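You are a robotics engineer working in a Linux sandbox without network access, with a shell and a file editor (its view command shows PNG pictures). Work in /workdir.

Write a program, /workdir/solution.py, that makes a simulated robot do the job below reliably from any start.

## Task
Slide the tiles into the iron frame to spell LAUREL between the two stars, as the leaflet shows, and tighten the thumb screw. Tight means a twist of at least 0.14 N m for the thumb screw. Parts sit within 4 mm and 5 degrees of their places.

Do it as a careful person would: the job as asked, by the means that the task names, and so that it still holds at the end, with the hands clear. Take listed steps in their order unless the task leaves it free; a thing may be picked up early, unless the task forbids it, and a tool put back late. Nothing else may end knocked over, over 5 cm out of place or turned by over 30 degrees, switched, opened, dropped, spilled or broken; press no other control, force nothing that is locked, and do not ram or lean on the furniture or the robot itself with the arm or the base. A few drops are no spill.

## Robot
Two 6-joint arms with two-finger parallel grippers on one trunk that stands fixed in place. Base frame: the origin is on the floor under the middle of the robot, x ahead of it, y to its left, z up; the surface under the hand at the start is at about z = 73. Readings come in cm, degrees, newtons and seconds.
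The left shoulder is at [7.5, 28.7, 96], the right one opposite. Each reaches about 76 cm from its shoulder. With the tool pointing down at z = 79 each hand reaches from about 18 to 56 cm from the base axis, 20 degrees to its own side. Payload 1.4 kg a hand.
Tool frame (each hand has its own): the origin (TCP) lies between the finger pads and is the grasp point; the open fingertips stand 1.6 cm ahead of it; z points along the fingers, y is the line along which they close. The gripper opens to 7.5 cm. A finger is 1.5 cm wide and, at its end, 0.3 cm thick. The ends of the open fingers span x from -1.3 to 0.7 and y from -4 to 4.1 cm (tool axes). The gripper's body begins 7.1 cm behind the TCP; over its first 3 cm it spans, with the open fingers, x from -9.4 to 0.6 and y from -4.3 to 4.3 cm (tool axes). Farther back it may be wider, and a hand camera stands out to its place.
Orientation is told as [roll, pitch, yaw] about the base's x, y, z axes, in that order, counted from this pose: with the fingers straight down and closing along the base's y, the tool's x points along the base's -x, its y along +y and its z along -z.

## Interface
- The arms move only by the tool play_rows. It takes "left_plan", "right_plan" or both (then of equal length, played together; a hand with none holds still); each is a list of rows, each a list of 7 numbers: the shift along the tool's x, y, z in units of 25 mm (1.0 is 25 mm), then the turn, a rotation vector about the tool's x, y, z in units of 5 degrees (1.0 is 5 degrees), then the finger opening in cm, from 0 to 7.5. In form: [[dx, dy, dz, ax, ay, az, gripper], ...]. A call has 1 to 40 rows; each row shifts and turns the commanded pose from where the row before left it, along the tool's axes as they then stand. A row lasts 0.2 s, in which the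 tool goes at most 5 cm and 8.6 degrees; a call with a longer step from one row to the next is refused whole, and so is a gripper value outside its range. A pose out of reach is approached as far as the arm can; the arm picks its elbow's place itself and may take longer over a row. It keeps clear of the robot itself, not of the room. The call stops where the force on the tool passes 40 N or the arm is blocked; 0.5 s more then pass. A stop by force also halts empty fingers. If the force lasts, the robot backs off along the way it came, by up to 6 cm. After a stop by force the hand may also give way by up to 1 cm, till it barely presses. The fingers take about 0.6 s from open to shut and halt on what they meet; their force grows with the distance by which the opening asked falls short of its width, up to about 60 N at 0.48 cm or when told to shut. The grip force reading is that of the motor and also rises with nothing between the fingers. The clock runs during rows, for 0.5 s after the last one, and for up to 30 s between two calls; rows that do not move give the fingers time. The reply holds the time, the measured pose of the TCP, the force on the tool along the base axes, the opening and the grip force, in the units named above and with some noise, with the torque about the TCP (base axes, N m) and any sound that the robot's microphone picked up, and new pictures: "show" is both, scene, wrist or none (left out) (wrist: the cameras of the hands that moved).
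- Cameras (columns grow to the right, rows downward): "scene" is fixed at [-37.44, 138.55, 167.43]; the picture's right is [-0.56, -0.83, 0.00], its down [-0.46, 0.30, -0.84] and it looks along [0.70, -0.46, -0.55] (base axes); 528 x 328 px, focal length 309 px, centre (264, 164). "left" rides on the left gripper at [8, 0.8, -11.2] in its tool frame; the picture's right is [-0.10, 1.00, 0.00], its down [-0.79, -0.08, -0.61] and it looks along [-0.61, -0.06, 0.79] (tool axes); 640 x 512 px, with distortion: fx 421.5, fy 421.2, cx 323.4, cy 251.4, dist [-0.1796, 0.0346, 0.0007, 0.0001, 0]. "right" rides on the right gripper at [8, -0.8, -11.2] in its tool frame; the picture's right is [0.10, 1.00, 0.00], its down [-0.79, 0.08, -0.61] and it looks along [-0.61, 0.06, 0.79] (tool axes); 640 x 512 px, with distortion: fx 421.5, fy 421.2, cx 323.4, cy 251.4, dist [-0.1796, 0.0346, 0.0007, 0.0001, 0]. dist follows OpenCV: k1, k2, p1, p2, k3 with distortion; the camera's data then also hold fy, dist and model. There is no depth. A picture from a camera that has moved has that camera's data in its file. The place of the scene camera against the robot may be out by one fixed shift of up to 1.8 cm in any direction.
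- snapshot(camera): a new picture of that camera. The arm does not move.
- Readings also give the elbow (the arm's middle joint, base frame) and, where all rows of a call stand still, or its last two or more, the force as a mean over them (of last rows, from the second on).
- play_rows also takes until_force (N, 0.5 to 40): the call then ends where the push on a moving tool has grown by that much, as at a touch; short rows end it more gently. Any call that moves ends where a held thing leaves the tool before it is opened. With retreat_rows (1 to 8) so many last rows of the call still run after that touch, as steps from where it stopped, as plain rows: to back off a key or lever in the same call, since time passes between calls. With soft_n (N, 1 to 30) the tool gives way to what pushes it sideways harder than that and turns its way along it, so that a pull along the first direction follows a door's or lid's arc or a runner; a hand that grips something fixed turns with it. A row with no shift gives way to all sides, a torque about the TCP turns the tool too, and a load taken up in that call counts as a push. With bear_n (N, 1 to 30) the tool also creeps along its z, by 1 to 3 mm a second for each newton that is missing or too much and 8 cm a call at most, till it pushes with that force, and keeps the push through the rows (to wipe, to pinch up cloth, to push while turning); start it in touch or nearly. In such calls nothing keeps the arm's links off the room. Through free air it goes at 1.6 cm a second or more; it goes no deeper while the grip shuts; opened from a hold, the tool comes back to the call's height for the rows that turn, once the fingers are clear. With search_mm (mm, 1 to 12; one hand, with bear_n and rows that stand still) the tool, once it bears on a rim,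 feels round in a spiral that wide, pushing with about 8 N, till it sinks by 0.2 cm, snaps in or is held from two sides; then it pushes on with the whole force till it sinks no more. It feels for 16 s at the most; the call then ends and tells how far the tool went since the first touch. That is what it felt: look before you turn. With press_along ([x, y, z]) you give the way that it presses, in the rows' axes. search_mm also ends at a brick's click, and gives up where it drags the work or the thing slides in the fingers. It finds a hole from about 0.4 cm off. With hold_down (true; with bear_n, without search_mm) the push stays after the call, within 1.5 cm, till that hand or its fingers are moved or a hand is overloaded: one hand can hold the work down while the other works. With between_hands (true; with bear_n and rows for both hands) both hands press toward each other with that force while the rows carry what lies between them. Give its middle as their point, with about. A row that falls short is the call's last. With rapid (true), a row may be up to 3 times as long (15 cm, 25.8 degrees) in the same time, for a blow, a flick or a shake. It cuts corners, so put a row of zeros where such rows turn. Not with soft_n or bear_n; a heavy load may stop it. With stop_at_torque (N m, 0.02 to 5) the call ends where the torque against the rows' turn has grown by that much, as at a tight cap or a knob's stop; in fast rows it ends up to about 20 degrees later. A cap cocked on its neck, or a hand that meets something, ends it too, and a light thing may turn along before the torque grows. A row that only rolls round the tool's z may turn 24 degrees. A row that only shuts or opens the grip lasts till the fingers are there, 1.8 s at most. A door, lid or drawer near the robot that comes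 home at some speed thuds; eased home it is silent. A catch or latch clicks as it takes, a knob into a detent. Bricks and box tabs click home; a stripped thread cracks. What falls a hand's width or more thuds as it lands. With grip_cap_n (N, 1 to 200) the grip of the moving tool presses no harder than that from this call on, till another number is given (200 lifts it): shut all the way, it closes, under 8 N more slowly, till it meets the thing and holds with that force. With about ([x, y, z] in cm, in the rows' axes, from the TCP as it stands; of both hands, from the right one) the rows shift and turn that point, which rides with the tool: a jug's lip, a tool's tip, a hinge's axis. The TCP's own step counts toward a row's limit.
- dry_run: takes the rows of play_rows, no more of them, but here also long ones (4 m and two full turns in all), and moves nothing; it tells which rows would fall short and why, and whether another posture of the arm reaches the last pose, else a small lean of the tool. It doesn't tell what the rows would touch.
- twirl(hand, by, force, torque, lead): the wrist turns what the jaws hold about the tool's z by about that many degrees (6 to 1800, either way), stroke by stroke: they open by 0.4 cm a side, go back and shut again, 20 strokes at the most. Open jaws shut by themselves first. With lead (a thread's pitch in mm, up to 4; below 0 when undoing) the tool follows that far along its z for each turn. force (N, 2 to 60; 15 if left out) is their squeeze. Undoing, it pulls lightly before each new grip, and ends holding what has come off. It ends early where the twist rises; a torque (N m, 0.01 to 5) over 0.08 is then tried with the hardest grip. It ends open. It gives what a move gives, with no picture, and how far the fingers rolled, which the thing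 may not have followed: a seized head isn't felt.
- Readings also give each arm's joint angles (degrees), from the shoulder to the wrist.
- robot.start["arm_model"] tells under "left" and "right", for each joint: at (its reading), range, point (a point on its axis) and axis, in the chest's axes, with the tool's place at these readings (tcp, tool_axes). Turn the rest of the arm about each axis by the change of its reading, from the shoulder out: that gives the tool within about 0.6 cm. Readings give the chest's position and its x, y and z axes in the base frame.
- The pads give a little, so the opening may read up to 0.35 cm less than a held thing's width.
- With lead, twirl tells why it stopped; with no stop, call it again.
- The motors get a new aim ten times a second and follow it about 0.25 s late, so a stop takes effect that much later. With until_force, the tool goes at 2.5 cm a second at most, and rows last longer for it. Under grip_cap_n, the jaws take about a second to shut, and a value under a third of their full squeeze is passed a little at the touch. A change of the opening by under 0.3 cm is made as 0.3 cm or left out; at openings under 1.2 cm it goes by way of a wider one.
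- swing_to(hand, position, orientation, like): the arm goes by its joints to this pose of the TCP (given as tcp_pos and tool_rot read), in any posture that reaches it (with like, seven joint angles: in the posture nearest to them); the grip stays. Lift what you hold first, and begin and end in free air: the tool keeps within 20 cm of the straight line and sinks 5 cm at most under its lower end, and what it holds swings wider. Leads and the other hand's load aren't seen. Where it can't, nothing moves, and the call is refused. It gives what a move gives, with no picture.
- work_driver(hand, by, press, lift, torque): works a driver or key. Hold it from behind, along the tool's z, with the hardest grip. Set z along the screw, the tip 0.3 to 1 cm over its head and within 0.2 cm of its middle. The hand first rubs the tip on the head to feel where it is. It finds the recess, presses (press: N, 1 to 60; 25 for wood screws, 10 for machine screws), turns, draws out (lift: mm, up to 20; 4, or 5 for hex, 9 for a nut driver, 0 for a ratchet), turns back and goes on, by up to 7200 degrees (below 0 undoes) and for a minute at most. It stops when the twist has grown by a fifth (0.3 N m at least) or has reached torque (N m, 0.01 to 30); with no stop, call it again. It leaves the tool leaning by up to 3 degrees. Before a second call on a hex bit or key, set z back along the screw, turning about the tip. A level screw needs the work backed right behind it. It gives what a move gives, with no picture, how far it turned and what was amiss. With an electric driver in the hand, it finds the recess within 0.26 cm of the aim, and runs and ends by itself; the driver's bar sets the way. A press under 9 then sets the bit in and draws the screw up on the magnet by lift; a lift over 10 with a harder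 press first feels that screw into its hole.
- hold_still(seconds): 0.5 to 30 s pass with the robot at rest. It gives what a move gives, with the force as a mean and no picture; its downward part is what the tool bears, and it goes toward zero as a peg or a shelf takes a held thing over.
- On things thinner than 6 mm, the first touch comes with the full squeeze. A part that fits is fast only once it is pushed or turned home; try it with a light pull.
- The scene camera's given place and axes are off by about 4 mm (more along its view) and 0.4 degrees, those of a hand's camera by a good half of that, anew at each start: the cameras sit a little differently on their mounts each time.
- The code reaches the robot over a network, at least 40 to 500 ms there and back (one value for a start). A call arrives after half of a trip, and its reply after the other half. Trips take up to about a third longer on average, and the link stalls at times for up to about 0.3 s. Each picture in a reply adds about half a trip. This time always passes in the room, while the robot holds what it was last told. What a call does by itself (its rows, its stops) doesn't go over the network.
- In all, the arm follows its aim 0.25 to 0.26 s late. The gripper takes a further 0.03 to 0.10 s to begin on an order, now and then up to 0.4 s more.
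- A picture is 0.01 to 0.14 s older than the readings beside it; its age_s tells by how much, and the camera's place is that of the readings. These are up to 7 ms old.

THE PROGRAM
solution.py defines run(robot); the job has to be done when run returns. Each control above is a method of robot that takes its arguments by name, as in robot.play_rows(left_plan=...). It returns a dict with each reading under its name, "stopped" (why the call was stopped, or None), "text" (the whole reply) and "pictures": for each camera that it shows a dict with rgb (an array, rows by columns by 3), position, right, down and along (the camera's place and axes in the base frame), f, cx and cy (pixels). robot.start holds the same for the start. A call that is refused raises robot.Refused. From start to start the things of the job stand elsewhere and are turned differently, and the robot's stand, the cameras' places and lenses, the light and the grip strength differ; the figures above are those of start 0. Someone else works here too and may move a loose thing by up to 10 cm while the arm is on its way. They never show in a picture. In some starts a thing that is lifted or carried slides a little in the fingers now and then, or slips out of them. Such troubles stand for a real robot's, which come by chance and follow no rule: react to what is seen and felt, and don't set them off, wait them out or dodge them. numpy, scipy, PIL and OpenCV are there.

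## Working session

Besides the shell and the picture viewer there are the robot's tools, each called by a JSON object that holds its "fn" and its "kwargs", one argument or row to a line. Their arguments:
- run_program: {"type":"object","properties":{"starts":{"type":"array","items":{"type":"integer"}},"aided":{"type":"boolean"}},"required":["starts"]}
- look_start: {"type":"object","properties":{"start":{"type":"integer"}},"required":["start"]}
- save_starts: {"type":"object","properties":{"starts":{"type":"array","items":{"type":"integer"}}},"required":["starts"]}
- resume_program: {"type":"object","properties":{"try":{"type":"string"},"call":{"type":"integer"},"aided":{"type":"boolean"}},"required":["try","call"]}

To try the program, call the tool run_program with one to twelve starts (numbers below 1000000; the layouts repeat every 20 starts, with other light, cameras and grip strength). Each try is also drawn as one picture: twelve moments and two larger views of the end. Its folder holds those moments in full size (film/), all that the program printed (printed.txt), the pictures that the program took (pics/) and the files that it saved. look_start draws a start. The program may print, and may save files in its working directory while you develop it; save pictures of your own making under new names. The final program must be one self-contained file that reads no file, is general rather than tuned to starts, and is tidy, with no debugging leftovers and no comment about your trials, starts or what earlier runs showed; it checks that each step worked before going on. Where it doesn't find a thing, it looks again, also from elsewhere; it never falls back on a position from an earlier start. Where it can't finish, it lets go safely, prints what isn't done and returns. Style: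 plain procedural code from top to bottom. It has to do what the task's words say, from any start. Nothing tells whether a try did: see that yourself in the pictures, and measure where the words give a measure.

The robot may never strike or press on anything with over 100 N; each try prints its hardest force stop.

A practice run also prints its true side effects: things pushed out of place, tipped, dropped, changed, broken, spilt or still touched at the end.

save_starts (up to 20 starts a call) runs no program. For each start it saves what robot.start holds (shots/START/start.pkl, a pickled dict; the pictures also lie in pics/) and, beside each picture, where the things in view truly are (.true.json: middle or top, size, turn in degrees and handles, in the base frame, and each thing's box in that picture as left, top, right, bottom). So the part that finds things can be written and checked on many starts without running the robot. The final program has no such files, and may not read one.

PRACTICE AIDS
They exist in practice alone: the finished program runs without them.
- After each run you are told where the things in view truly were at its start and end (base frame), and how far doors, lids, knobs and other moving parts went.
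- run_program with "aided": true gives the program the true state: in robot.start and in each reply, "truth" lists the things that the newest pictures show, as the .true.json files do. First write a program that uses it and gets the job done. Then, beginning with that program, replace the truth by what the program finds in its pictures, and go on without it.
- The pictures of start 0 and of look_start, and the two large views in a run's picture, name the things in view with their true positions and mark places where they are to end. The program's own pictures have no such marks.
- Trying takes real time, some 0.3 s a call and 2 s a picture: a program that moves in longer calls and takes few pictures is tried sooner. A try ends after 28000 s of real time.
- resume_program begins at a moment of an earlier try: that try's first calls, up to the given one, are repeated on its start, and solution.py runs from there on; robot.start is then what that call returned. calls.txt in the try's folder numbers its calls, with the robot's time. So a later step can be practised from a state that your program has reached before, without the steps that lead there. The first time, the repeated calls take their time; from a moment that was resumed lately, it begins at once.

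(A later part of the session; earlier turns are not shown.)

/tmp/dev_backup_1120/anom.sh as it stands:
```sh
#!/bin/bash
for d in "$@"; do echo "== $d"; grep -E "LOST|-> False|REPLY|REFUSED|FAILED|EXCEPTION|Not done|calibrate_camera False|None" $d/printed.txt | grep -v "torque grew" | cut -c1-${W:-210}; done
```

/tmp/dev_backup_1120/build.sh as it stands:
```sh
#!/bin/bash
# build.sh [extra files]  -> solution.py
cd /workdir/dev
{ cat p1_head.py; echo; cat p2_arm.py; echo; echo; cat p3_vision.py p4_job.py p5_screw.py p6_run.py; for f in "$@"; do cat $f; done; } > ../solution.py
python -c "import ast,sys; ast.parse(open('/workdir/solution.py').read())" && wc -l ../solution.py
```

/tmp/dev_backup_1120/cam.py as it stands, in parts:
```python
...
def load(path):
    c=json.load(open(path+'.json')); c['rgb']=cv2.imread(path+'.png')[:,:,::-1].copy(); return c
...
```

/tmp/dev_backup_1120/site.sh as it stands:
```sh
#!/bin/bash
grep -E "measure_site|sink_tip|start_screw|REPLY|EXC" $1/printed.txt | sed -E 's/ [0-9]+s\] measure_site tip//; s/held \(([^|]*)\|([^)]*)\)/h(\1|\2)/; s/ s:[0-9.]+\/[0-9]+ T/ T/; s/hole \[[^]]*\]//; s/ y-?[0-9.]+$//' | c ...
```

```bash
cd /workdir && tail -135 solution.py; cat /tmp/kicks.py; cat dev/site.sh; cat dev/anom.sh
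```

```text
            raise Stuck("the thumb screw does not go in")
        print("Done: the tiles are in the frame and the thumb screw is tight.")
    except (Stuck, robot.Refused) as trouble:
        print(f"Not done: {trouble}. {job['placed']} of {len(SIGN)} tiles are in, and the thumb screw is not tight.")
    withdraw(job["right"])
    withdraw(job["left"])


# ================================================================ development harness
import pickle as _pickle, time as _time, sys as _sys, traceback as _tb
np.set_printoptions(precision=2, suppress=True, linewidth=200)
_LOG = dict(views=[], n=0, t=0, truth=None)
def _f(pose): return 'None' if not pose else '(%.2f %.2f %.2f | %.1f %.1f %.1f)' % (*pose[0], *angles_of(pose[1]))
def _say(*a):
    with open('log.txt', 'a') as f: print('[%d %.0fs]' % (_LOG['n'], _LOG['t']), *a, file=f)
class _Proxy:
    def __init__(s, r): s._r = r; s.start = r.start; s.Refused = r.Refused
    def __getattr__(s, name):
        def call(**k):
            _LOG['n'] += 1
            if _LOG['n'] > _LOG.get('limit', 9999): raise KeyError('limit')
            try: r = getattr(s._r, name)(**k)
            except s.Refused as e:
                _say('REFUSED', name, e); raise
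            _LOG['t'] = r.get('t', _LOG['t']); _LOG['last'] = r
            _LOG.setdefault('calls', []).append((_LOG['n'], name, k, {a: b for a, b in r.items() if a != 'pictures'}))
            if r.get('truth'): _LOG['truth'] = r['truth']
            extra = [l for l in r['text'].split('\n') if not l.startswith(('left_', 'right_', 'chest', 't:', 'truth', 'pictures', 'right joints', 'left joints', 'stopped'))]
            if r.get('stopped') or 'out of reach' in r['text'] or name in ('twirl',) or any('sound' in l or 'heard' in l for l in extra) or _LOG['n'] < 0: _say('REPLY', name, r.get('stopped'), ' / '.join(extra)[:500])
            return r
        return call
_look = look
def look(arm):
    v = _look(arm)
    _LOG['views'].append(dict(n=_LOG['n'], hand=arm['hand'], pose=arm['pose'], tint=arm['tint'], mount=arm['mount'], width=arm['width'], by=_sys._getframe(1).f_code.co_name,
        lens={k: x for k, x in _LOG['last']['pictures'][arm['hand']].items() if k != 'rgb'}, truth=_LOG['truth'], frame=_LOG.get('job', {}).get('frame'), fits=[]))
    return v
_fit = fit
def fit(view, guess, shape, search=10, slack=5.0):
    r = _fit(view, guess, shape, search, slack)
    if _LOG['views']: _LOG['views'][-1]['fits'].append((shape.__name__, guess, search, slack, r))
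    return r
def _trace(name, show):
    f = globals()[name]
    def g(*a, **k):
        r = f(*a, **k)
        t = show(r, *a, **k)
        if t: _say(name, t)
        return r
    globals()[name] = g
def _rel(p): return _f(seen_from(_LOG['job']['frame'], p)) if p else 'None'
def _lastfit(): 
    f = _LOG['views'][-1]['fits']; return ' '.join('%s:%.2f/%d' % (x[0][0], x[4][1], x[4][2]) for x in f[-4:])
def _mt(r, view, letter, guess):
    arm = _LOG['job'][_LOG['views'][-1]['hand']]
    return '%s %s hand-in-tile %s in-frame %s w %.2f F %s %s' % (_LOG['views'][-1]['by'], letter, _f(r and seen_from(r, arm['pose'])), _rel(r), arm['width'], arm['reply'][arm['hand'] + '_wrist_force'], _lastfit())
_trace('measure_tile', _mt)
_trace('measure_frame', lambda r, job, view, tile: None if r else 'FAILED ' + _lastfit())
_trace('measure_channel', lambda r, view, frame, letter, low, expected, high: '%s y %s exp %.2f tip %s frame %s %s' % (_LOG['views'][-1]['hand'], r[1] and round(r[1], 2), expected, pushing_tip(_LOG['job'][_LOG['views'][-1]['hand']], r[0]), _f(r[0]), _lastfit()))
_trace('calibrate_camera', lambda r, arm: '%s %s %s' % (r, arm['mount'][0], arm['tint']))
_trace('scan', lambda r, job, arm: '%s bend %s tiles %s frame %s screw %s' % (arm['hand'], np.degrees(turn_of(arm['bend'])), ' '.join('%s(%.1f %.1f %.1f %.0f)' % (l, *p[0], angles_of(p[1])[2]) for l, p in job['tiles']), _f(job['frame']), job['screw'] and job['screw'][0]))
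_trace('insert_tile', lambda r, job, letter: '%s -> %s' % (letter, r))
def tr(name='thumb screw'):
    return ' '.join('T%s t%s y%s' % (t['centre'], t['tilt'], t['yaw']) for t in (_LOG['truth'] or []) if t['name'] == name)
def _ax(s): return 'None' if not s else '%s tilt %.0f head %.0f' % (s[0], tilt_of(s[1]), np.degrees(np.arctan2(s[1][1, 2], s[1][0, 2])))
_trace('measure_site', lambda r, arm, site: 'tip %s held %s hole %s Fz %s %s %s' % (r, _f(site['held']), site['hole'][0][:2], arm['reply']['right_wrist_force'][2], _lastfit(), tr()))
_trace('find_screw', lambda r, view, near, votes=0.0: '%s %s %s %s' % (_ax(r), '' if np.isscalar(votes) else ' '.join('%s:%.2f' % (SCREW_POSES[i][:2], votes[i]) for i in np.argsort(-votes)[:4]), _lastfit(), tr()))
_trace('fit_screw', lambda r, view, guess, search, slack, held=False: _LOG['views'][-1]['by'] not in ('measure_site', 'scan', 'study_screw') and '%s %s in hand %s w %.2f %s %s' % (_LOG['views'][-1]['by'], _ax(r), r and '%s %s' % (seen_from(_LOG['job']['right']['pose'], r)[0], np.round(screw_angles(seen_from(_LOG['job']['right']['pose'], r)))), _LOG['job']['right']['width'], _lastfit(), tr()))
_trace('cheapest_pose', lambda r, job, place, cost: '%s cost %.0f' % (_f(r), cost(r)))
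_trace('grip_screw', lambda r, arm, screw, grasp: 'w %.2f grip %s' % (arm['width'], arm['reply']['right_grip_force']))
_trace('spin', lambda r, arm, point, by, step=6, **k: '%.0f %s yaw %.0f torque %s F %s %s' % (by, r, angles_of(arm['pose'][1])[2], arm['reply']['right_torque'], arm['reply']['right_wrist_force'], tr()))
for _n in ('wind_home', 'sink_tip', 'start_screw', 'tighten_screw', 'fasten_screw'): _trace(_n, lambda r, *a: '-> %s' % r)
_fasten = fasten_screw
def fasten_screw(job):
    if not _LOG.get('saved'):
        _LOG['saved'] = 1; _say('SAVED')
        _pickle.dump({k: ({a: b for a, b in v.items() if a != 'robot'} if k in ('left', 'right') else v) for k, v in job.items()}, open('job.pkl', 'wb'))
    return _fasten(job)
_lost = lost_tile
def lost_tile(job, arm, letter):
    _say('LOST', letter, 'w', arm['width']); return _lost(job, arm, letter)
_LOG['moves'] = []
_move = move
def move(arm, *poses, **k):
    q0, lag = arm['q'], arm['lag'].copy()
    r = _move(arm, *poses, **k)
    qt = inverse(arm, tcp_for(arm, poses[-1]), arm['q'])[0]; qc = inverse(arm, arm['aim'], arm['q'])[0]
    _LOG['moves'].append(dict(n=_LOG['n'], hand=arm['hand'], by=_sys._getframe(1).f_code.co_name, q0=q0, qt=qt, qc=qc, q=arm['q'], lag=lag, k=k, goal=poses[-1], pose=arm['pose'], F=arm['reply'][arm['hand'] + '_wrist_force'], done=r))
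    return r
_prepare = prepare
def prepare(job):
    _LOG['job'] = job; return _prepare(job)
_run = run
def run(robot):
    try:
        (globals().get('experiment') or _run)(_Proxy(robot))
    except KeyError as e:
        print('KeyError', e, '' if 'limit' in str(e) else _tb.format_exc())
    except Exception:
        print('EXCEPTION', _tb.format_exc())
    _say('END')
    _pickle.dump(_LOG['moves'], open('moves.pkl', 'wb'))
    _pickle.dump(_LOG['calls'], open('calls.pkl', 'wb'))
    _pickle.dump(_LOG['views'], open('views.pkl', 'wb'))
def resumed(robot, run):
    job = _pickle.load(open('/workdir/runs/%s/job.pkl' % run, 'rb'))
    for h in ('left', 'right'):
        job[h].setdefault('tint', np.array({'0': [1.04, 1, .96], '1': [1.02, 1, .98], '12': [1.07, 1.02, .91]}.get(run.split('start')[1], [1, 1, 1]))); job[h]['robot'] = robot; job[h]['adrift'] = False; take_readings(job[h], robot.start)
    _LOG['job'] = job
    return job
def say_text(r):
    print('   ', ' / '.join(l for l in r['text'].split('\n') if not l.startswith(('left_', 'chest', 'truth', 'pictures', 'right_elbow', 'right_joint', 'right joints')))[:700])
def save(job, **more):
    _pickle.dump({k: ({a: b for a, b in v.items() if a != 'robot'} if k in ('left', 'right') else v) for k, v in dict(job, **more).items()}, open('job.pkl', 'wb'))
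def experiment(robot):
    for d in sorted(__import__('glob').glob('/workdir/runs/035_*')):
        c = _pickle.load(open(d + '/calls.pkl', 'rb'))
        if any(abs(x[3]['t'] - robot.start['t']) < 0.3 and np.allclose(x[3].get('right_tcp_pos', 0), robot.start['right_tcp_pos'], atol=0.1) for x in c): break
    _say('from', d)
    job = resumed(robot, d.split('/')[-1])
    arm = take_arm(job, "right")
    screw = None
    while screw is None:
        search(job, "the thumb screw", lambda: job["screw"], near=job["right"]["pose"])
        screw = study_screw(job, arm); job['screw'] = None
    held = pick_screw(job, arm, screw)
    last = home_of(len(SIGN) - 1)
    site = dict(held=held, star=chain(job["frame"], at(0, last, TILE_THICKNESS)), hole=at(*HOLE - [0, last, TILE_THICKNESS]))
    aloft, hover = (-1.0, -1.4, 1.9), (-0.3, -0.7, 1.1)
    if not travel(arm, over_hole(arm, site, aloft), CARRY, pace=2.0): return
    for _ in range(10):
        if measure_site(arm, site) is None or screw_angles(site['held'])[0] < 18: return
        move(arm, over_hole(arm, site, aloft), over_hole(arm, site, hover), pace=0.6)
        sink_tip(arm, site)
        if not move(arm, shifted(arm["pose"], 1.2 * UP), over_hole(arm, site, aloft), pace=0.6, touching=True): return
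import re,glob,numpy as np,os,sys
rows=[]
for d in sorted(glob.glob('/workdir/runs/03[3-9]_*')):
    f=d+'/log.txt' if os.path.exists(d+'/log.txt') else d+'/printed.txt'
    seq=[]
    for l in open(f):
        m=re.search(r'measure_site tip \[([^]]*)\] held \(([^|]*)\|([^)]*)\).* T\[([^]]*)\] t(\d+)',l)
        if m: seq.append((np.array(m[1].split(),float),float(m[3].split()[1]),np.array(m[4].split(','),float),int(m[5])))
        m=re.search(r'sink_tip -> (\w+)',l)
        if m and len(seq)>2:
            a,b=seq[-2],seq[-1]
            kind='snap' if m[1]=='True' else 'KICK' if abs(b[1]-a[1])>2.5 else 'calm'
            c=min((-3.1,-8.1,-13.1),key=lambda c:abs(c-a[2][1]))
            pre=next((s for s in seq[::-1][1:] if s[0][2]>0.12),a)
            rows.append((kind,pre[0],a[0],b[0],d[-11:])); seq=[]
for r in sorted(rows,key=lambda r:(r[0],r[1][0])): print(r[0],'pre',r[1],'last',r[2],'end',r[3],r[4]) if r[0]!='snap' or 1 else 0
#!/bin/bash
grep -E "measure_site|sink_tip|start_screw|REPLY|EXC" $1/log.txt | sed -E 's/ [0-9]+s\] measure_site tip//; s/held \(([^|]*)\|([^)]*)\)/h(\1|\2)/; s/ s:[0-9.]+\/[0-9]+ T/ T/; s/hole \[[^]]*\]//; s/ y-?[0-9.]+$//' | cut -c1-150
#!/bin/bash
for d in "$@"; do echo "== $d"; cat $d/log.txt $d/printed.txt | grep -E "LOST|sink_tip -> False|screw -> False|REPLY|REFUSED|FAILED|EXCEPTION|Not done|calibrate_camera False|hover_over.*None|y None|pick_tile.*None|seat_tile.*None|grip_screw None|site tip None" | grep -v -E "torque grew|as much as was asked" | cut -c1-${W:-130}; done
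```

{"fn": "resume_program", "kwargs": {
  "try": "035_start43",
  "call": 282,
  "aided": true
}}

```text
start 43: the program crashed; ended at 528 s after 0 calls; force stops 0; side effects: none; picture: runs/036_start43/film.png
truly, at the start (base frame, cm): star tile middle [56.1, 27.5, 75.6], turned -88.0 degrees; letter l tile middle [45.4, -15.5, 75.6], turned -93.0 degrees; letter a tile middle [56.1, -22.5, 75.6], turned -89.0 degrees; letter u tile middle [45.4, 34.5, 75.6], turned 88.0 degrees; letter r tile middle [56.1, -15.5, 75.6], turned -92.0 degrees; letter e tile middle [45.4, -22.5, 75.6], turned -87.0 degrees; letter l tile middle [56.1, 34.5, 75.6], turned 91.0 degrees; star tile middle [45.4, 27.5, 75.6], turned -91.0 degrees; thumb screw middle [64.4, -19.0, 76.1], turned -90.0 degrees; iron frame middle [46.9, 6.0, 75.3], turned -90.0 degrees; tile work board middle [55.4, 6.0, 74.2], turned -90.0 degrees
truly, at the end (base frame, cm): star tile middle [46.9, 18.9, 75.5], turned -90.0 degrees; letter l tile middle [46.9, 15.4, 75.5], turned -90.0 degrees; letter a tile middle [47.0, 11.9, 75.5], turned -90.0 degrees; letter u tile middle [47.0, 8.4, 75.5], turned -90.0 degrees; letter r tile middle [47.0, 4.9, 75.5], turned -90.0 degrees; letter e tile middle [47.0, 1.4, 75.5], turned -90.0 degrees; letter l tile middle [47.0, -2.1, 75.5], turned -90.0 degrees; star tile middle [47.0, -5.6, 75.5], turned -90.0 degrees; thumb screw middle [64.4, -19.0, 76.1], turned -90.0 degrees; iron frame middle [46.9, 6.0, 75.3], turned -90.0 degrees; tile work board middle [55.4, 6.0, 74.2], turned -90.0 degrees; house sign leaflet middle [83.6, -27.7, 86.3], turned -92.0 degrees
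KeyError 't' Traceback (most recent call last):
  File "solution.py", line 1477, in run
    (globals().get('experiment') or _run)(_Proxy(robot))
    ~~~~~~~~~~~~~~~~~~~~~~~~~~~~~~~~~~~~~^^^^^^^^^^^^^^^
  File "solution.py", line 1499, in experiment
    if any(abs(x[3]['t'] - robot.start['t']) < 0.3 and np.allclose(x[3].get('right_tcp_pos', 0), robot.start['right_tcp_pos'], atol=0.1) for x in c): break
       ~~~^^^^^^^^^^^^^^^^^^^^^^^^^^^^^^^^^^^^^^^^^^^^^^^^^^^^^^^^^^^^^^^^^^^^^^^^^^^^^^^^^^^^^^^^^^^^^^^^^^^^^^^^^^^^^^^^^^^^^^^^^^^^^^^^^^^^^^^^^^
  File "solution.py", line 1499, in <genexpr>
    if any(abs(x[3]['t'] - robot.start['t']) < 0.3 and np.allclose(x[3].get('right_tcp_pos', 0), robot.start['right_tcp_pos'], atol=0.1) for x in c): break
               ~~~~^^^^^
KeyError: 't'

Traceback (most recent call last):
  File "solution.py", line 1484, in run
    _pickle.dump(_LOG['calls'], open('calls.pkl', 'wb'))
                 ~~~~^^^^^^^^^
KeyError: 'calls'
```

{"fn": "resume_program", "kwargs": {
  "try": "035_start61",
  "call": 283,
  "aided": true
}}

```text
start 61: the program crashed; ended at 512 s after 0 calls; force stops 0; side effects: none; picture: runs/037_start61/film.png
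truly, at the start (base frame, cm): star tile middle [56.1, 32.5, 75.6], turned -88.0 degrees; letter l tile middle [45.4, -10.5, 75.6], turned -93.0 degrees; letter a tile middle [56.1, -17.5, 75.6], turned -89.0 degrees; letter u tile middle [45.4, 39.5, 75.6], turned 88.0 degrees; letter r tile middle [56.1, -10.5, 75.6], turned -92.0 degrees; letter e tile middle [45.4, -17.5, 75.6], turned -87.0 degrees; letter l tile middle [56.1, 39.5, 75.6], turned 91.0 degrees; star tile middle [45.4, 32.5, 75.6], turned -91.0 degrees; iron frame middle [46.9, 11.0, 75.3], turned -90.0 degrees; tile work board middle [55.4, 11.0, 74.2], turned -90.0 degrees
truly, at the end (base frame, cm): star tile middle [47.0, -0.5, 75.5], turned -90.0 degrees; letter l tile middle [47.0, 20.4, 75.5], turned -90.0 degrees; letter a tile middle [47.0, 17.0, 75.5], turned -90.0 degrees; letter u tile middle [46.9, 13.5, 75.5], turned -90.0 degrees; letter r tile middle [47.0, 10.0, 75.5], turned -90.0 degrees; letter e tile middle [47.0, 6.5, 75.5], turned -90.0 degrees; letter l tile middle [47.0, 3.0, 75.5], turned -90.0 degrees; star tile middle [46.9, 23.9, 75.5], turned -90.0 degrees; thumb screw middle [64.4, -14.0, 76.1], turned -90.0 degrees; iron frame middle [46.9, 11.0, 75.3], turned -90.0 degrees; tile work board middle [55.4, 11.0, 74.2], turned -90.0 degrees
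KeyError 't' Traceback (most recent call last):
  File "solution.py", line 1477, in run
    (globals().get('experiment') or _run)(_Proxy(robot))
    ~~~~~~~~~~~~~~~~~~~~~~~~~~~~~~~~~~~~~^^^^^^^^^^^^^^^
  File "solution.py", line 1499, in experiment
    if any(abs(x[3]['t'] - robot.start['t']) < 0.3 and np.allclose(x[3].get('right_tcp_pos', 0), robot.start['right_tcp_pos'], atol=0.1) for x in c): break
       ~~~^^^^^^^^^^^^^^^^^^^^^^^^^^^^^^^^^^^^^^^^^^^^^^^^^^^^^^^^^^^^^^^^^^^^^^^^^^^^^^^^^^^^^^^^^^^^^^^^^^^^^^^^^^^^^^^^^^^^^^^^^^^^^^^^^^^^^^^^^^
  File "solution.py", line 1499, in <genexpr>
    if any(abs(x[3]['t'] - robot.start['t']) < 0.3 and np.allclose(x[3].get('right_tcp_pos', 0), robot.start['right_tcp_pos'], atol=0.1) for x in c): break
               ~~~~^^^^^
KeyError: 't'

Traceback (most recent call last):
  File "solution.py", line 1484, in run
    _pickle.dump(_LOG['calls'], open('calls.pkl', 'wb'))
                 ~~~~^^^^^^^^^
KeyError: 'calls'
```

{"fn": "resume_program", "kwargs": {
  "try": "035_start65",
  "call": 275,
  "aided": true
}}

```text
start 65: the program crashed; ended at 589 s after 0 calls; force stops 0; side effects: sign frame is still touched; picture: runs/038_start65/film.png
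truly, at the start (base frame, cm): star tile middle [56.1, 27.5, 75.6], turned -88.0 degrees; letter l tile middle [45.4, -15.5, 75.6], turned -93.0 degrees; letter a tile middle [56.1, -22.5, 75.6], turned -89.0 degrees; letter u tile middle [45.4, 34.5, 75.6], turned 88.0 degrees; letter r tile middle [56.1, -15.5, 75.6], turned -92.0 degrees; letter e tile middle [45.4, -22.5, 75.6], turned -87.0 degrees; letter l tile middle [56.1, 34.5, 75.6], turned 91.0 degrees; star tile middle [45.4, 27.5, 75.6], turned -91.0 degrees; thumb screw middle [64.4, -19.0, 76.1], turned -90.0 degrees; iron frame middle [46.9, 6.0, 75.3], turned -90.0 degrees; tile work board middle [55.4, 6.0, 74.2], turned -90.0 degrees
truly, at the end (base frame, cm): star tile middle [46.9, 18.9, 75.5], turned -90.0 degrees; letter l tile middle [46.9, 15.4, 75.5], turned -90.0 degrees; letter a tile middle [47.0, 11.9, 75.5], turned -90.0 degrees; letter u tile middle [47.0, 8.5, 75.5], turned -90.0 degrees; letter r tile middle [47.0, 5.0, 75.5], turned -90.0 degrees; letter e tile middle [47.0, 1.5, 75.5], turned -90.0 degrees; letter l tile middle [47.0, -2.0, 75.5], turned -90.0 degrees; star tile middle [47.0, -5.5, 75.5], turned -90.0 degrees; thumb screw middle [64.4, -19.0, 76.1], turned -90.0 degrees; iron frame middle [46.9, 6.0, 75.3], turned -90.0 degrees; tile work board middle [55.4, 6.0, 74.2], turned -90.0 degrees; house sign leaflet middle [83.4, -30.9, 86.3], turned -90.0 degrees
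KeyError 't' Traceback (most recent call last):
  File "solution.py", line 1477, in run
    (globals().get('experiment') or _run)(_Proxy(robot))
    ~~~~~~~~~~~~~~~~~~~~~~~~~~~~~~~~~~~~~^^^^^^^^^^^^^^^
  File "solution.py", line 1499, in experiment
    if any(abs(x[3]['t'] - robot.start['t']) < 0.3 and np.allclose(x[3].get('right_tcp_pos', 0), robot.start['right_tcp_pos'], atol=0.1) for x in c): break
       ~~~^^^^^^^^^^^^^^^^^^^^^^^^^^^^^^^^^^^^^^^^^^^^^^^^^^^^^^^^^^^^^^^^^^^^^^^^^^^^^^^^^^^^^^^^^^^^^^^^^^^^^^^^^^^^^^^^^^^^^^^^^^^^^^^^^^^^^^^^^^
  File "solution.py", line 1499, in <genexpr>
    if any(abs(x[3]['t'] - robot.start['t']) < 0.3 and np.allclose(x[3].get('right_tcp_pos', 0), robot.start['right_tcp_pos'], atol=0.1) for x in c): break
               ~~~~^^^^^
KeyError: 't'

Traceback (most recent call last):
  File "solution.py", line 1484, in run
    _pickle.dump(_LOG['calls'], open('calls.pkl', 'wb'))
                 ~~~~^^^^^^^^^
KeyError: 'calls'
```

{"fn": "resume_program", "kwargs": {
  "try": "035_start67",
  "call": 335,
  "aided": true
}}

```text
start 67: the program crashed; ended at 737 s after 0 calls; force stops 0; side effects: sign frame is still touched; picture: runs/039_start67/film.png
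truly, at the start (base frame, cm): star tile middle [56.1, 32.5, 75.6], turned -88.0 degrees; letter l tile middle [45.4, -10.5, 75.6], turned -93.0 degrees; letter a tile middle [56.1, -17.5, 75.6], turned -89.0 degrees; letter u tile middle [45.4, 39.5, 75.6], turned 88.0 degrees; letter r tile middle [56.1, -10.5, 75.6], turned -92.0 degrees; letter e tile middle [45.4, -17.5, 75.6], turned -87.0 degrees; letter l tile middle [56.1, 39.5, 75.6], turned 91.0 degrees; star tile middle [45.4, 32.5, 75.6], turned -91.0 degrees; thumb screw middle [64.4, -14.0, 76.1], turned -90.0 degrees; iron frame middle [46.9, 11.0, 75.3], turned -90.0 degrees; tile work board middle [55.4, 11.0, 74.2], turned -90.0 degrees
truly, at the end (base frame, cm): star tile middle [46.9, -0.5, 75.5], turned -90.0 degrees; letter l tile middle [46.9, 20.5, 75.5], turned -90.0 degrees; letter a tile middle [46.9, 17.0, 75.5], turned -90.0 degrees; letter u tile middle [47.0, 13.5, 75.5], turned -90.0 degrees; letter r tile middle [47.0, 10.0, 75.5], turned -90.0 degrees; letter e tile middle [47.0, 6.5, 75.5], turned -90.0 degrees; letter l tile middle [47.0, 3.0, 75.5], turned -90.0 degrees; star tile middle [46.9, 24.0, 75.5], turned -90.0 degrees; thumb screw middle [64.4, -14.0, 76.1], turned -90.0 degrees; iron frame middle [46.9, 11.0, 75.3], turned -90.0 degrees; tile work board middle [55.4, 11.0, 74.2], turned -90.0 degrees
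KeyError 't' Traceback (most recent call last):
  File "solution.py", line 1477, in run
    (globals().get('experiment') or _run)(_Proxy(robot))
    ~~~~~~~~~~~~~~~~~~~~~~~~~~~~~~~~~~~~~^^^^^^^^^^^^^^^
  File "solution.py", line 1499, in experiment
    if any(abs(x[3]['t'] - robot.start['t']) < 0.3 and np.allclose(x[3].get('right_tcp_pos', 0), robot.start['right_tcp_pos'], atol=0.1) for x in c): break
       ~~~^^^^^^^^^^^^^^^^^^^^^^^^^^^^^^^^^^^^^^^^^^^^^^^^^^^^^^^^^^^^^^^^^^^^^^^^^^^^^^^^^^^^^^^^^^^^^^^^^^^^^^^^^^^^^^^^^^^^^^^^^^^^^^^^^^^^^^^^^^
  File "solution.py", line 1499, in <genexpr>
    if any(abs(x[3]['t'] - robot.start['t']) < 0.3 and np.allclose(x[3].get('right_tcp_pos', 0), robot.start['right_tcp_pos'], atol=0.1) for x in c): break
               ~~~~^^^^^
KeyError: 't'

Traceback (most recent call last):
  File "solution.py", line 1484, in run
    _pickle.dump(_LOG['calls'], open('calls.pkl', 'wb'))
                 ~~~~^^^^^^^^^
KeyError: 'calls'
```

```bash
cd /workdir && python - <<'E'
import pickle,glob
for n,call in (('43',282),('61',283),('65',275),('67',335)):
    c=pickle.load(open(f'runs/035_start{n}/calls.pkl','rb'))
    x=[x for x in c if x[0]==call][0]
    print(n,x[1],x[3].get('t'),x[3].get('right_tcp_pos'), set(y[1] for y in c if 't' not in y[3]))
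E
grep -h SAVED runs/035_start{43,61,65,67}/log.txt
sed -i "s/x\[3\]\['t'\]/x[3].get('t', -9)/" /tmp/x.py && cp /tmp/x.py dev/exp_sink.py && dev/build.sh tail.py resume.py /tmp/x.py; ls runs/036_start43; cat runs/036_start43/calls.txt | tail -3
```

```text
43 play_rows 527.5 [45.99, -5.72, 77.61] {'snapshot'}
61 play_rows 511.9 [46.24, -1.29, 77.32] {'snapshot'}
65 play_rows 588.5 [46.16, -5.39, 77.57] {'snapshot'}
67 play_rows 736.6 [46.34, -0.79, 77.43] {'snapshot'}
[282 528s] SAVED
[283 512s] SAVED
[275 588s] SAVED
[335 737s] SAVED
1516 ../solution.py
calls.txt
film
film.png
log.txt
moves.pkl
printed.txt
solution.py
280 525.9 s play_rows
281 526.1 s snapshot
282 527.5 s play_rows
```

{"fn": "resume_program", "kwargs": {
  "try": "035_start43",
  "call": 282,
  "aided": true
}}

```text
start 43: the program ran to its end; ended at 687 s after 174 calls; force stops 0; side effects: sign screw is still touched; picture: runs/040_start43/film.png
truly, at the start (base frame, cm): star tile middle [56.1, 27.5, 75.6], turned -88.0 degrees; letter l tile middle [45.4, -15.5, 75.6], turned -93.0 degrees; letter a tile middle [56.1, -22.5, 75.6], turned -89.0 degrees; letter u tile middle [45.4, 34.5, 75.6], turned 88.0 degrees; letter r tile middle [56.1, -15.5, 75.6], turned -92.0 degrees; letter e tile middle [45.4, -22.5, 75.6], turned -87.0 degrees; letter l tile middle [56.1, 34.5, 75.6], turned 91.0 degrees; star tile middle [45.4, 27.5, 75.6], turned -91.0 degrees; thumb screw middle [64.4, -19.0, 76.1], turned -90.0 degrees; iron frame middle [46.9, 6.0, 75.3], turned -90.0 degrees; tile work board middle [55.4, 6.0, 74.2], turned -90.0 degrees
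truly, at the end (base frame, cm): star tile middle [46.9, 18.9, 75.5], turned -90.0 degrees; letter l tile middle [46.9, 15.4, 75.5], turned -90.0 degrees; letter a tile middle [46.9, 11.9, 75.5], turned -90.0 degrees; letter u tile middle [46.9, 8.4, 75.5], turned -90.0 degrees; letter r tile middle [46.9, 4.9, 75.5], turned -90.0 degrees; letter e tile middle [46.9, 1.4, 75.5], turned -90.0 degrees; letter l tile middle [46.9, -2.1, 75.5], turned -90.0 degrees; star tile middle [46.9, -5.7, 75.5], turned -90.0 degrees; thumb screw middle [46.4, -10.0, 78.2], turned -72.0 degrees; iron frame middle [46.9, 6.0, 75.3], turned -90.0 degrees; tile work board middle [55.4, 6.0, 74.2], turned -90.0 degrees; house sign leaflet middle [83.6, -27.7, 86.3], turned -92.0 degrees
```

```bash
cd /workdir && dev/site.sh runs/040_start43
```

```text
[17 [-1.61 -1.64  1.79] h(0.42 0.03 0.32 | -2.2 38.0 -0.0)  Fz -1.4 s:0.88/82 T[46.3, -10.3, 78.0] t2
[19 [-0.59 -0.69  0.88] h(0.43 0.03 0.31 | -2.2 37.7 -0.0)  Fz -0.5 s:0.86/80 T[46.8, -9.0, 77.1] t2
[21 [-0.1  -0.21  0.31] h(0.47 0.03 0.24 | -2.2 37.1 0.0)  Fz 0.2 s:0.80/73 T[46.9, -8.4, 76.6] t2
[23 [ 0.02 -0.03  0.57] h(0.42 0.03 0.32 | -1.8 37.8 -0.0)  Fz 0.9 s:0.86/80 T[47.1, -8.1, 76.8] t2
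[25 [0.02 0.15 0.49] h(0.41 0.02 0.33 | -1.4 37.4 -0.0)  Fz 0.1 s:0.83/77 T[47.0, -8.0, 76.8] t2
[27 [0.02 0.16 0.49] h(0.42 0.03 0.31 | -1.3 37.4 -0.0)  Fz -0.4 s:0.83/76 T[47.0, -7.9, 76.8] t2
[29 [0.05 0.19 0.26] h(0.43 0.02 0.31 | -1.2 37.9 -0.0)  Fz 0.1 s:0.82/76 T[46.9, -7.9, 76.6] t2
[31 [0.07 0.21 0.24] h(0.41 0.02 0.34 | -0.8 38.0 -0.0)  Fz 0.2 s:0.81/75 T[47.0, -7.9, 76.5] t2
[33 [0.15 0.21 0.18] h(0.43 0.02 0.30 | -1.2 37.6 -0.0)  Fz 1.5 s:0.73/68 T[47.0, -7.9, 76.5] t2
[35 [0.43 0.22 0.2 ] h(0.41 0.02 0.32 | -1.3 37.5 -0.0)  Fz 1.3 s:0.81/75 T[47.3, -7.8, 76.5] t2
[35 571s] sink_tip -> False
[37 [-1.15 -1.45  1.74] h(0.42 0.02 0.31 | -1.9 37.7 -0.0)  Fz -1.4 s:0.83/77 T[46.6, -9.9, 78.0] t1
[39 [-0.67 -1.07  0.94] h(0.43 0.03 0.30 | -2.3 37.8 -0.0)  Fz -0.1 s:0.88/82 T[46.9, -9.3, 77.2] t1
[41 [-0.23 -0.24  0.34] h(0.43 0.03 0.30 | -1.9 37.8 -0.0)  Fz -0.2 s:0.86/80 T[46.9, -8.4, 76.7] t1
[43 [ 0.1  -0.06  0.47] h(0.42 0.02 0.30 | -1.4 37.2 -0.0)  Fz 0.5 s:0.83/76 T[47.1, -8.1, 76.7] t2
[45 [0.13 0.24 0.53] h(0.41 0.02 0.33 | -1.1 37.6 -0.0)  Fz 0.1 s:0.83/76 T[47.0, -7.8, 76.8] t2
[47 [0.12 0.28 0.48] h(0.40 0.03 0.34 | -1.1 37.7 -0.0)  Fz 0.8 s:0.86/80 T[47.0, -7.8, 76.8] t2
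[49 [0.11 0.37 0.33] h(0.40 0.02 0.35 | -0.5 37.9 -0.0)  Fz -0.1 s:0.81/75 T[46.9, -7.8, 76.6] t2
[49 583s] sink_tip -> False
[51 [-1.24 -1.32  1.78] h(0.42 0.02 0.32 | -1.7 37.8 -0.0)  Fz -1.2 s:0.84/78 T[46.5, -9.8, 78.0] t1
[53 [-0.54 -0.96  0.93] h(0.42 0.03 0.31 | -2.3 37.8 -0.0)  Fz 0.8 s:0.87/81 T[47.0, -9.2, 77.2] t1
[55 [-0.21 -0.1   0.5 ] h(0.43 0.03 0.29 | -1.7 37.2 0.0)  Fz 0.2 s:0.87/80 T[46.8, -8.3, 76.8] t1
[57 [0.11 0.17 0.54] h(0.41 0.03 0.33 | -1.1 37.9 -0.0)  Fz 0.1 s:0.84/78 T[47.1, -7.9, 76.8] t1
[59 [0.1  0.16 0.43] h(0.41 0.03 0.33 | -1.4 37.8 -0.0)  Fz 0.1 s:0.83/77 T[47.1, -7.9, 76.7] t1
[61 [0.05 0.01 0.03] h(0.40 0.03 0.30 | -2.2 37.3 0.0)  Fz 0.1 s:0.87/80 T[46.9, -8.1, 76.3] t0
[63 [ 0.17  0.   -0.1 ] h(0.48 0.04 0.19 | -2.8 37.8 -0.0)  Fz 1.2 s:0.73/66 T[46.9, -8.1, 76.2] t0
[63 595s] sink_tip -> True
[65 [-1.44 -1.2   1.8 ] h(0.40 0.02 0.31 | -2.5 37.8 -0.0)  Fz -1.0 s:0.81/75 T[46.2, -9.8, 78.1] t2
[67 [-0.55 -0.9   0.82] h(0.41 0.03 0.30 | -3.2 37.5 -0.0)  Fz 0.1 s:0.84/78 T[46.8, -9.1, 77.1] t2
[69 [ 0.02 -0.18  0.69] h(0.41 0.03 0.30 | -2.2 37.0 0.0)  Fz 0.4 s:0.82/75 T[47.0, -8.2, 76.9] t2
[71 [ 0.02 -0.04  0.39] h(0.42 0.03 0.28 | -2.5 37.0 0.0)  Fz -0.1 s:0.82/75 T[46.9, -8.1, 76.7] t2
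[73 [0.25 0.21 0.39] h(0.39 0.02 0.32 | -1.5 37.2 0.0)  Fz -0.5 s:0.85/78 T[47.0, -7.8, 76.7] t2
[75 [0.32 0.21 0.27] h(0.40 0.03 0.32 | -2.2 37.6 0.0)  Fz 1.3 s:0.80/74 T[47.1, -7.8, 76.6] t2
[77 [0.33 0.23 0.22] h(0.38 0.02 0.34 | -1.5 37.1 0.0)  Fz 0.1 s:0.77/71 T[47.1, -7.8, 76.5] t2
[77 606s] sink_tip -> False
[79 [-1.35 -1.36  1.67] h(0.41 0.03 0.30 | -2.9 37.5 0.0)  Fz -1.6 s:0.83/77 T[46.4, -9.9, 77.9] t1
[81 [-0.49 -0.92  0.97] h(0.40 0.03 0.31 | -3.1 37.6 -0.0)  Fz 1.0 s:0.82/76 T[46.9, -9.1, 77.2] t2
[83 [-0.28 -0.16  0.57] h(0.40 0.03 0.31 | -2.5 37.6 -0.0)  Fz 0.0 s:0.75/70 T[46.8, -8.4, 76.8] t2
[85 [0.29 0.06 0.43] h(0.45 0.03 0.23 | -1.7 36.9 0.0)  Fz -0.6 s:0.77/71 T[47.1, -8.0, 76.7] t2
[87 [0.18 0.1  0.37] h(0.41 0.02 0.29 | -1.7 37.2 0.0)  Fz -0.1 s:0.76/69 T[47.0, -8.0, 76.7] t2
[89 [0.22 0.16 0.19] h(0.41 0.02 0.31 | -1.7 37.9 -0.0)  Fz 0.4 s:0.74/69 T[47.0, -7.9, 76.5] t2
[91 [0.25 0.14 0.19] h(0.41 0.02 0.30 | -2.0 37.7 -0.0)  Fz 1.0 s:0.74/69 T[47.0, -7.9, 76.5] t2
[93 [0.27 0.16 0.19] h(0.40 0.03 0.31 | -1.9 37.7 -0.0)  Fz 2.2 s:0.80/74 T[47.1, -7.9, 76.5] t2
[93 620s] sink_tip -> False
[95 [-1.25 -1.3   1.89] h(0.40 0.03 0.32 | -2.3 37.6 0.0)  Fz -1.8 s:0.87/81 T[46.4, -9.8, 78.1] t1
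[97 [-0.58 -0.87  1.01] h(0.41 0.03 0.29 | -2.7 37.3 0.0)  Fz 0.3 s:0.80/74 T[46.8, -9.1, 77.3] t2
[99 [-0.05 -0.2   0.38] h(0.45 0.03 0.22 | -2.5 36.7 0.1)  Fz 0.5 s:0.78/71 T[46.9, -8.4, 76.7] t1
[101 [ 0.15 -0.03  0.64] h(0.41 0.02 0.28 | -1.4 36.9 0.0)  Fz -0.8 s:0.77/71 T[47.1, -8.1, 76.9] t2
[103 [0.11 0.08 0.65] h(0.39 0.03 0.33 | -1.6 37.6 0.0)  Fz 0.4 s:0.84/77 T[47.0, -8.0, 76.9] t2
[105 [0.09 0.18 0.51] h(0.39 0.02 0.33 | -1.8 37.7 0.0)  Fz 0.4 s:0.81/75 T[47.0, -7.9, 76.8] t2
[107 [0.25 0.22 0.18] h(0.44 0.02 0.26 | -1.7 37.4 0.0)  Fz 0.4 s:0.81/75 T[47.0, -7.9, 76.5] t2
[109 [0.26 0.21 0.2 ] h(0.42 0.02 0.27 | -1.6 37.4 0.0)  Fz 0.2 s:0.79/73 T[47.0, -7.9, 76.5] t2
[111 [0.38 0.24 0.17] h(0.42 0.02 0.28 | -1.3 37.1 0.0)  Fz 1.1 s:0.79/73 T[47.1, -7.8, 76.5] t2
[111 634s] sink_tip -> False
[113 [-1.18 -1.37  1.88] h(0.40 0.03 0.31 | -2.0 37.4 0.0)  Fz -1.5 s:0.84/78 T[46.5, -9.8, 78.1] t1
[115 [-0.31 -1.    1.03] h(0.43 0.03 0.28 | -3.0 37.5 0.0)  Fz 0.8 s:0.80/74 T[47.0, -9.1, 77.3] t1
[117 [-0.09 -0.22  0.65] h(0.40 0.03 0.30 | -1.8 37.2 0.0)  Fz -0.8 s:0.84/76 T[46.9, -8.3, 76.9] t1
[119 [0.06 0.05 0.26] h(0.47 0.02 0.20 | -1.9 36.7 0.1)  Fz 0.4 s:0.80/74 T[46.8, -8.1, 76.6] t1
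[121 [-0.03  0.04  0.23] h(0.43 0.02 0.25 | -1.7 36.7 0.1)  Fz 0.4 s:0.79/71 T[46.8, -8.1, 76.6] t1
[123 [ 0.15 -0.02  0.17] h(0.37 0.02 0.37 | -1.7 33.3 0.2)  Fz 0.5 s:0.68/61 T[47.0, -8.1, 76.4] t6
[123 644s] sink_tip -> False
[125 [-1.21 -1.46  2.03] h(0.37 0.02 0.33 | -1.6 39.7 -0.1)  Fz -1.9 s:0.83/78 T[46.6, -9.9, 78.3] t5
[127 [-0.31 -0.88  1.07] h(0.36 0.03 0.36 | -1.4 39.7 -0.1)  Fz 0.5 s:0.81/76 T[47.1, -9.1, 77.3] t2
[129 [-0.01 -0.02  0.63] h(0.37 0.03 0.35 | -0.7 39.1 -0.0)  Fz 0.1 s:0.78/73 T[46.9, -8.2, 76.9] t2
[131 [ 0.18 -0.    0.58] h(0.36 0.02 0.37 | -0.4 39.2 -0.0)  Fz -0.2 s:0.80/74 T[47.1, -8.1, 76.9] t2
[133 [0.19 0.03 0.56] h(0.37 0.03 0.36 | -0.6 39.2 -0.0)  Fz 0.2 s:0.77/72 T[47.1, -8.0, 76.8] t2
[135 [0.22 0.05 0.39] h(0.38 0.02 0.34 | -0.5 38.8 -0.0)  Fz 0.3 s:0.76/71 T[47.0, -8.1, 76.7] t2
[137 [0.21 0.08 0.18] h(0.39 0.02 0.32 | -0.7 39.0 -0.0)  Fz 0.6 s:0.74/69 T[47.0, -8.0, 76.5] t2
[139 [0.21 0.09 0.18] h(0.39 0.02 0.31 | -0.4 38.9 -0.0)  Fz 1.3 s:0.77/72 T[47.0, -8.0, 76.5] t2
[141 [0.22 0.09 0.19] h(0.38 0.02 0.33 | -0.7 39.2 -0.0)  Fz 2.2 s:0.78/73 T[47.1, -8.0, 76.5] t2
[143 [0.25 0.08 0.18] h(0.39 0.02 0.31 | -0.7 38.9 -0.0)  Fz 3.3 s:0.74/69 T[47.1, -8.0, 76.5] t2
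[143 659s] sink_tip -> False
[145 [-1.3  -1.53  1.88] h(0.36 0.02 0.35 | -1.3 39.2 -0.0)  Fz -1.4 s:0.85/79 T[46.5, -10.0, 78.1] t1
[147 [-0.39 -0.9   1.19] h(0.35 0.03 0.38 | -1.3 39.7 -0.1)  Fz -0.4 s:0.78/73 T[47.0, -9.1, 77.4] t2
[149 [-0.   -0.21  0.68] h(0.36 0.02 0.35 | -0.6 38.9 -0.0)  Fz 0.7 s:0.78/73 T[47.0, -8.3, 76.9] t1
[151 [ 0.07 -0.06  0.32] h(0.39 0.02 0.30 | -0.9 38.7 -0.0)  Fz -0.3 s:0.85/79 T[46.9, -8.2, 76.6] t1
[153 [0.12 0.12 0.3 ] h(0.41 0.02 0.29 | -0.3 38.9 -0.0)  Fz 1.1 s:0.77/72 T[46.9, -8.0, 76.6] t1
[155 [0.07 0.12 0.25] h(0.40 0.02 0.30 | -0.5 39.3 -0.0)  Fz 0.0 s:0.83/77 T[46.8, -8.0, 76.6] t1
[157 [0.06 0.13 0.2 ] h(0.38 0.02 0.33 | -0.4 39.4 -0.0)  Fz 1.7 s:0.78/73 T[46.9, -8.0, 76.5] t1
[159 [0.07 0.12 0.2 ] h(0.39 0.02 0.32 | -0.0 39.2 -0.0)  Fz 2.5 s:0.75/70 T[46.9, -8.0, 76.5] t1
[161 [0.23 0.15 0.18] h(0.39 0.02 0.32 | -0.0 39.1 -0.0)  Fz 2.0 s:0.83/77 T[47.0, -8.0, 76.5] t1
[161 673s] sink_tip -> False
[163 [-1.34 -1.4   1.75] h(0.35 0.02 0.37 | -1.3 39.5 -0.0)  Fz -1.6 s:0.85/80 T[46.4, -10.0, 78.0] t1
[165 [-0.4  -0.96  1.28] h(0.36 0.02 0.37 | -0.9 39.7 -0.1)  Fz 0.4 s:0.84/79 T[47.0, -9.2, 77.5] t2
[167 [-0.13 -0.21  0.66] h(0.39 0.03 0.32 | -1.1 38.9 -0.0)  Fz 1.6 s:0.83/77 T[46.9, -8.4, 76.9] t1
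[169 [ 0.18 -0.14  0.33] h(0.40 0.02 0.29 | -1.0 38.8 -0.0)  Fz -0.7 s:0.83/77 T[47.1, -8.2, 76.6] t1
[171 [0.15 0.17 0.31] h(0.39 0.02 0.30 | -0.2 38.9 -0.0)  Fz 0.6 s:0.80/74 T[46.9, -8.0, 76.6] t1
[173 [0.32 0.2  0.15] h(0.43 0.02 0.24 | -0.5 38.7 -0.0)  Fz 1.8 s:0.81/75 T[47.0, -7.9, 76.5] t1
[173 684s] sink_tip -> False
```

{"fn": "resume_program", "kwargs": {
  "try": "035_start61",
  "call": 283,
  "aided": true
}}

```text
start 61: the program ran to its end; ended at 655 s after 198 calls; force stops 0; side effects: sign screw is still touched; picture: runs/041_start61/film.png
truly, at the start (base frame, cm): star tile middle [56.1, 32.5, 75.6], turned -88.0 degrees; letter l tile middle [45.4, -10.5, 75.6], turned -93.0 degrees; letter a tile middle [56.1, -17.5, 75.6], turned -89.0 degrees; letter u tile middle [45.4, 39.5, 75.6], turned 88.0 degrees; letter r tile middle [56.1, -10.5, 75.6], turned -92.0 degrees; letter e tile middle [45.4, -17.5, 75.6], turned -87.0 degrees; letter l tile middle [56.1, 39.5, 75.6], turned 91.0 degrees; star tile middle [45.4, 32.5, 75.6], turned -91.0 degrees; iron frame middle [46.9, 11.0, 75.3], turned -90.0 degrees; tile work board middle [55.4, 11.0, 74.2], turned -90.0 degrees
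truly, at the end (base frame, cm): star tile middle [46.9, -0.7, 75.5], turned -90.0 degrees; letter l tile middle [46.9, 20.4, 75.5], turned -90.0 degrees; letter a tile middle [46.9, 16.9, 75.5], turned -90.0 degrees; letter u tile middle [46.9, 13.4, 75.5], turned -90.0 degrees; letter r tile middle [46.9, 9.9, 75.5], turned -90.0 degrees; letter e tile middle [46.9, 6.4, 75.5], turned -90.0 degrees; letter l tile middle [46.9, 2.8, 75.5], turned -90.0 degrees; star tile middle [46.9, 23.9, 75.5], turned -90.0 degrees; thumb screw middle [46.6, -4.7, 78.3], turned -69.0 degrees; iron frame middle [46.9, 11.0, 75.3], turned -90.0 degrees; tile work board middle [55.4, 11.0, 74.2], turned -90.0 degrees; house sign leaflet middle [83.4, -27.5, 86.3], turned -90.0 degrees
```

{"fn": "resume_program", "kwargs": {
  "try": "035_start65",
  "call": 275,
  "aided": true
}}

```text
start 65: the program ran to its end; ended at 793 s after 172 calls; force stops 0; side effects: sign screw is still touched; picture: runs/042_start65/film.png
truly, at the start (base frame, cm): star tile middle [56.1, 27.5, 75.6], turned -88.0 degrees; letter l tile middle [45.4, -15.5, 75.6], turned -93.0 degrees; letter a tile middle [56.1, -22.5, 75.6], turned -89.0 degrees; letter u tile middle [45.4, 34.5, 75.6], turned 88.0 degrees; letter r tile middle [56.1, -15.5, 75.6], turned -92.0 degrees; letter e tile middle [45.4, -22.5, 75.6], turned -87.0 degrees; letter l tile middle [56.1, 34.5, 75.6], turned 91.0 degrees; star tile middle [45.4, 27.5, 75.6], turned -91.0 degrees; thumb screw middle [64.4, -19.0, 76.1], turned -90.0 degrees; iron frame middle [46.9, 6.0, 75.3], turned -90.0 degrees; tile work board middle [55.4, 6.0, 74.2], turned -90.0 degrees
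truly, at the end (base frame, cm): star tile middle [46.9, 19.0, 75.5], turned -90.0 degrees; letter l tile middle [46.9, 15.5, 75.5], turned -90.0 degrees; letter a tile middle [46.8, 12.0, 75.5], turned -90.0 degrees; letter u tile middle [46.8, 8.5, 75.5], turned -90.0 degrees; letter r tile middle [46.8, 4.9, 75.5], turned -90.0 degrees; letter e tile middle [46.9, 1.4, 75.5], turned -90.0 degrees; letter l tile middle [46.9, -2.1, 75.5], turned -90.0 degrees; star tile middle [46.8, -5.6, 75.5], turned -90.0 degrees; thumb screw middle [46.2, -9.8, 78.1], turned -71.0 degrees; iron frame middle [46.8, 6.0, 75.3], turned -90.0 degrees; tile work board middle [55.4, 6.0, 74.2], turned -90.0 degrees; house sign leaflet middle [83.4, -30.9, 86.3], turned -90.0 degrees
```

{"fn": "resume_program", "kwargs": {
  "try": "035_start67",
  "call": 335,
  "aided": true
}}

```text
start 67: the program ran to its end; ended at 970 s after 192 calls; force stops 0; side effects: sign screw is still touched; picture: runs/043_start67/film.png
truly, at the start (base frame, cm): star tile middle [56.1, 32.5, 75.6], turned -88.0 degrees; letter l tile middle [45.4, -10.5, 75.6], turned -93.0 degrees; letter a tile middle [56.1, -17.5, 75.6], turned -89.0 degrees; letter u tile middle [45.4, 39.5, 75.6], turned 88.0 degrees; letter r tile middle [56.1, -10.5, 75.6], turned -92.0 degrees; letter e tile middle [45.4, -17.5, 75.6], turned -87.0 degrees; letter l tile middle [56.1, 39.5, 75.6], turned 91.0 degrees; star tile middle [45.4, 32.5, 75.6], turned -91.0 degrees; thumb screw middle [64.4, -14.0, 76.1], turned -90.0 degrees; iron frame middle [46.9, 11.0, 75.3], turned -90.0 degrees; tile work board middle [55.4, 11.0, 74.2], turned -90.0 degrees
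truly, at the end (base frame, cm): star tile middle [46.8, -0.6, 75.5], turned -89.0 degrees; letter l tile middle [46.9, 20.5, 75.5], turned -90.0 degrees; letter a tile middle [46.8, 17.0, 75.5], turned -90.0 degrees; letter u tile middle [46.8, 13.5, 75.5], turned -90.0 degrees; letter r tile middle [46.8, 10.0, 75.5], turned -90.0 degrees; letter e tile middle [46.8, 6.4, 75.5], turned -90.0 degrees; letter l tile middle [46.9, 2.9, 75.5], turned -90.0 degrees; star tile middle [46.9, 24.0, 75.5], turned -90.0 degrees; thumb screw middle [46.6, -4.7, 77.8], turned -65.0 degrees; iron frame middle [46.8, 11.0, 75.3], turned -90.0 degrees; tile work board middle [55.4, 11.0, 74.2], turned -90.0 degrees; house sign leaflet middle [83.1, -27.4, 86.3], turned -89.0 degrees
```

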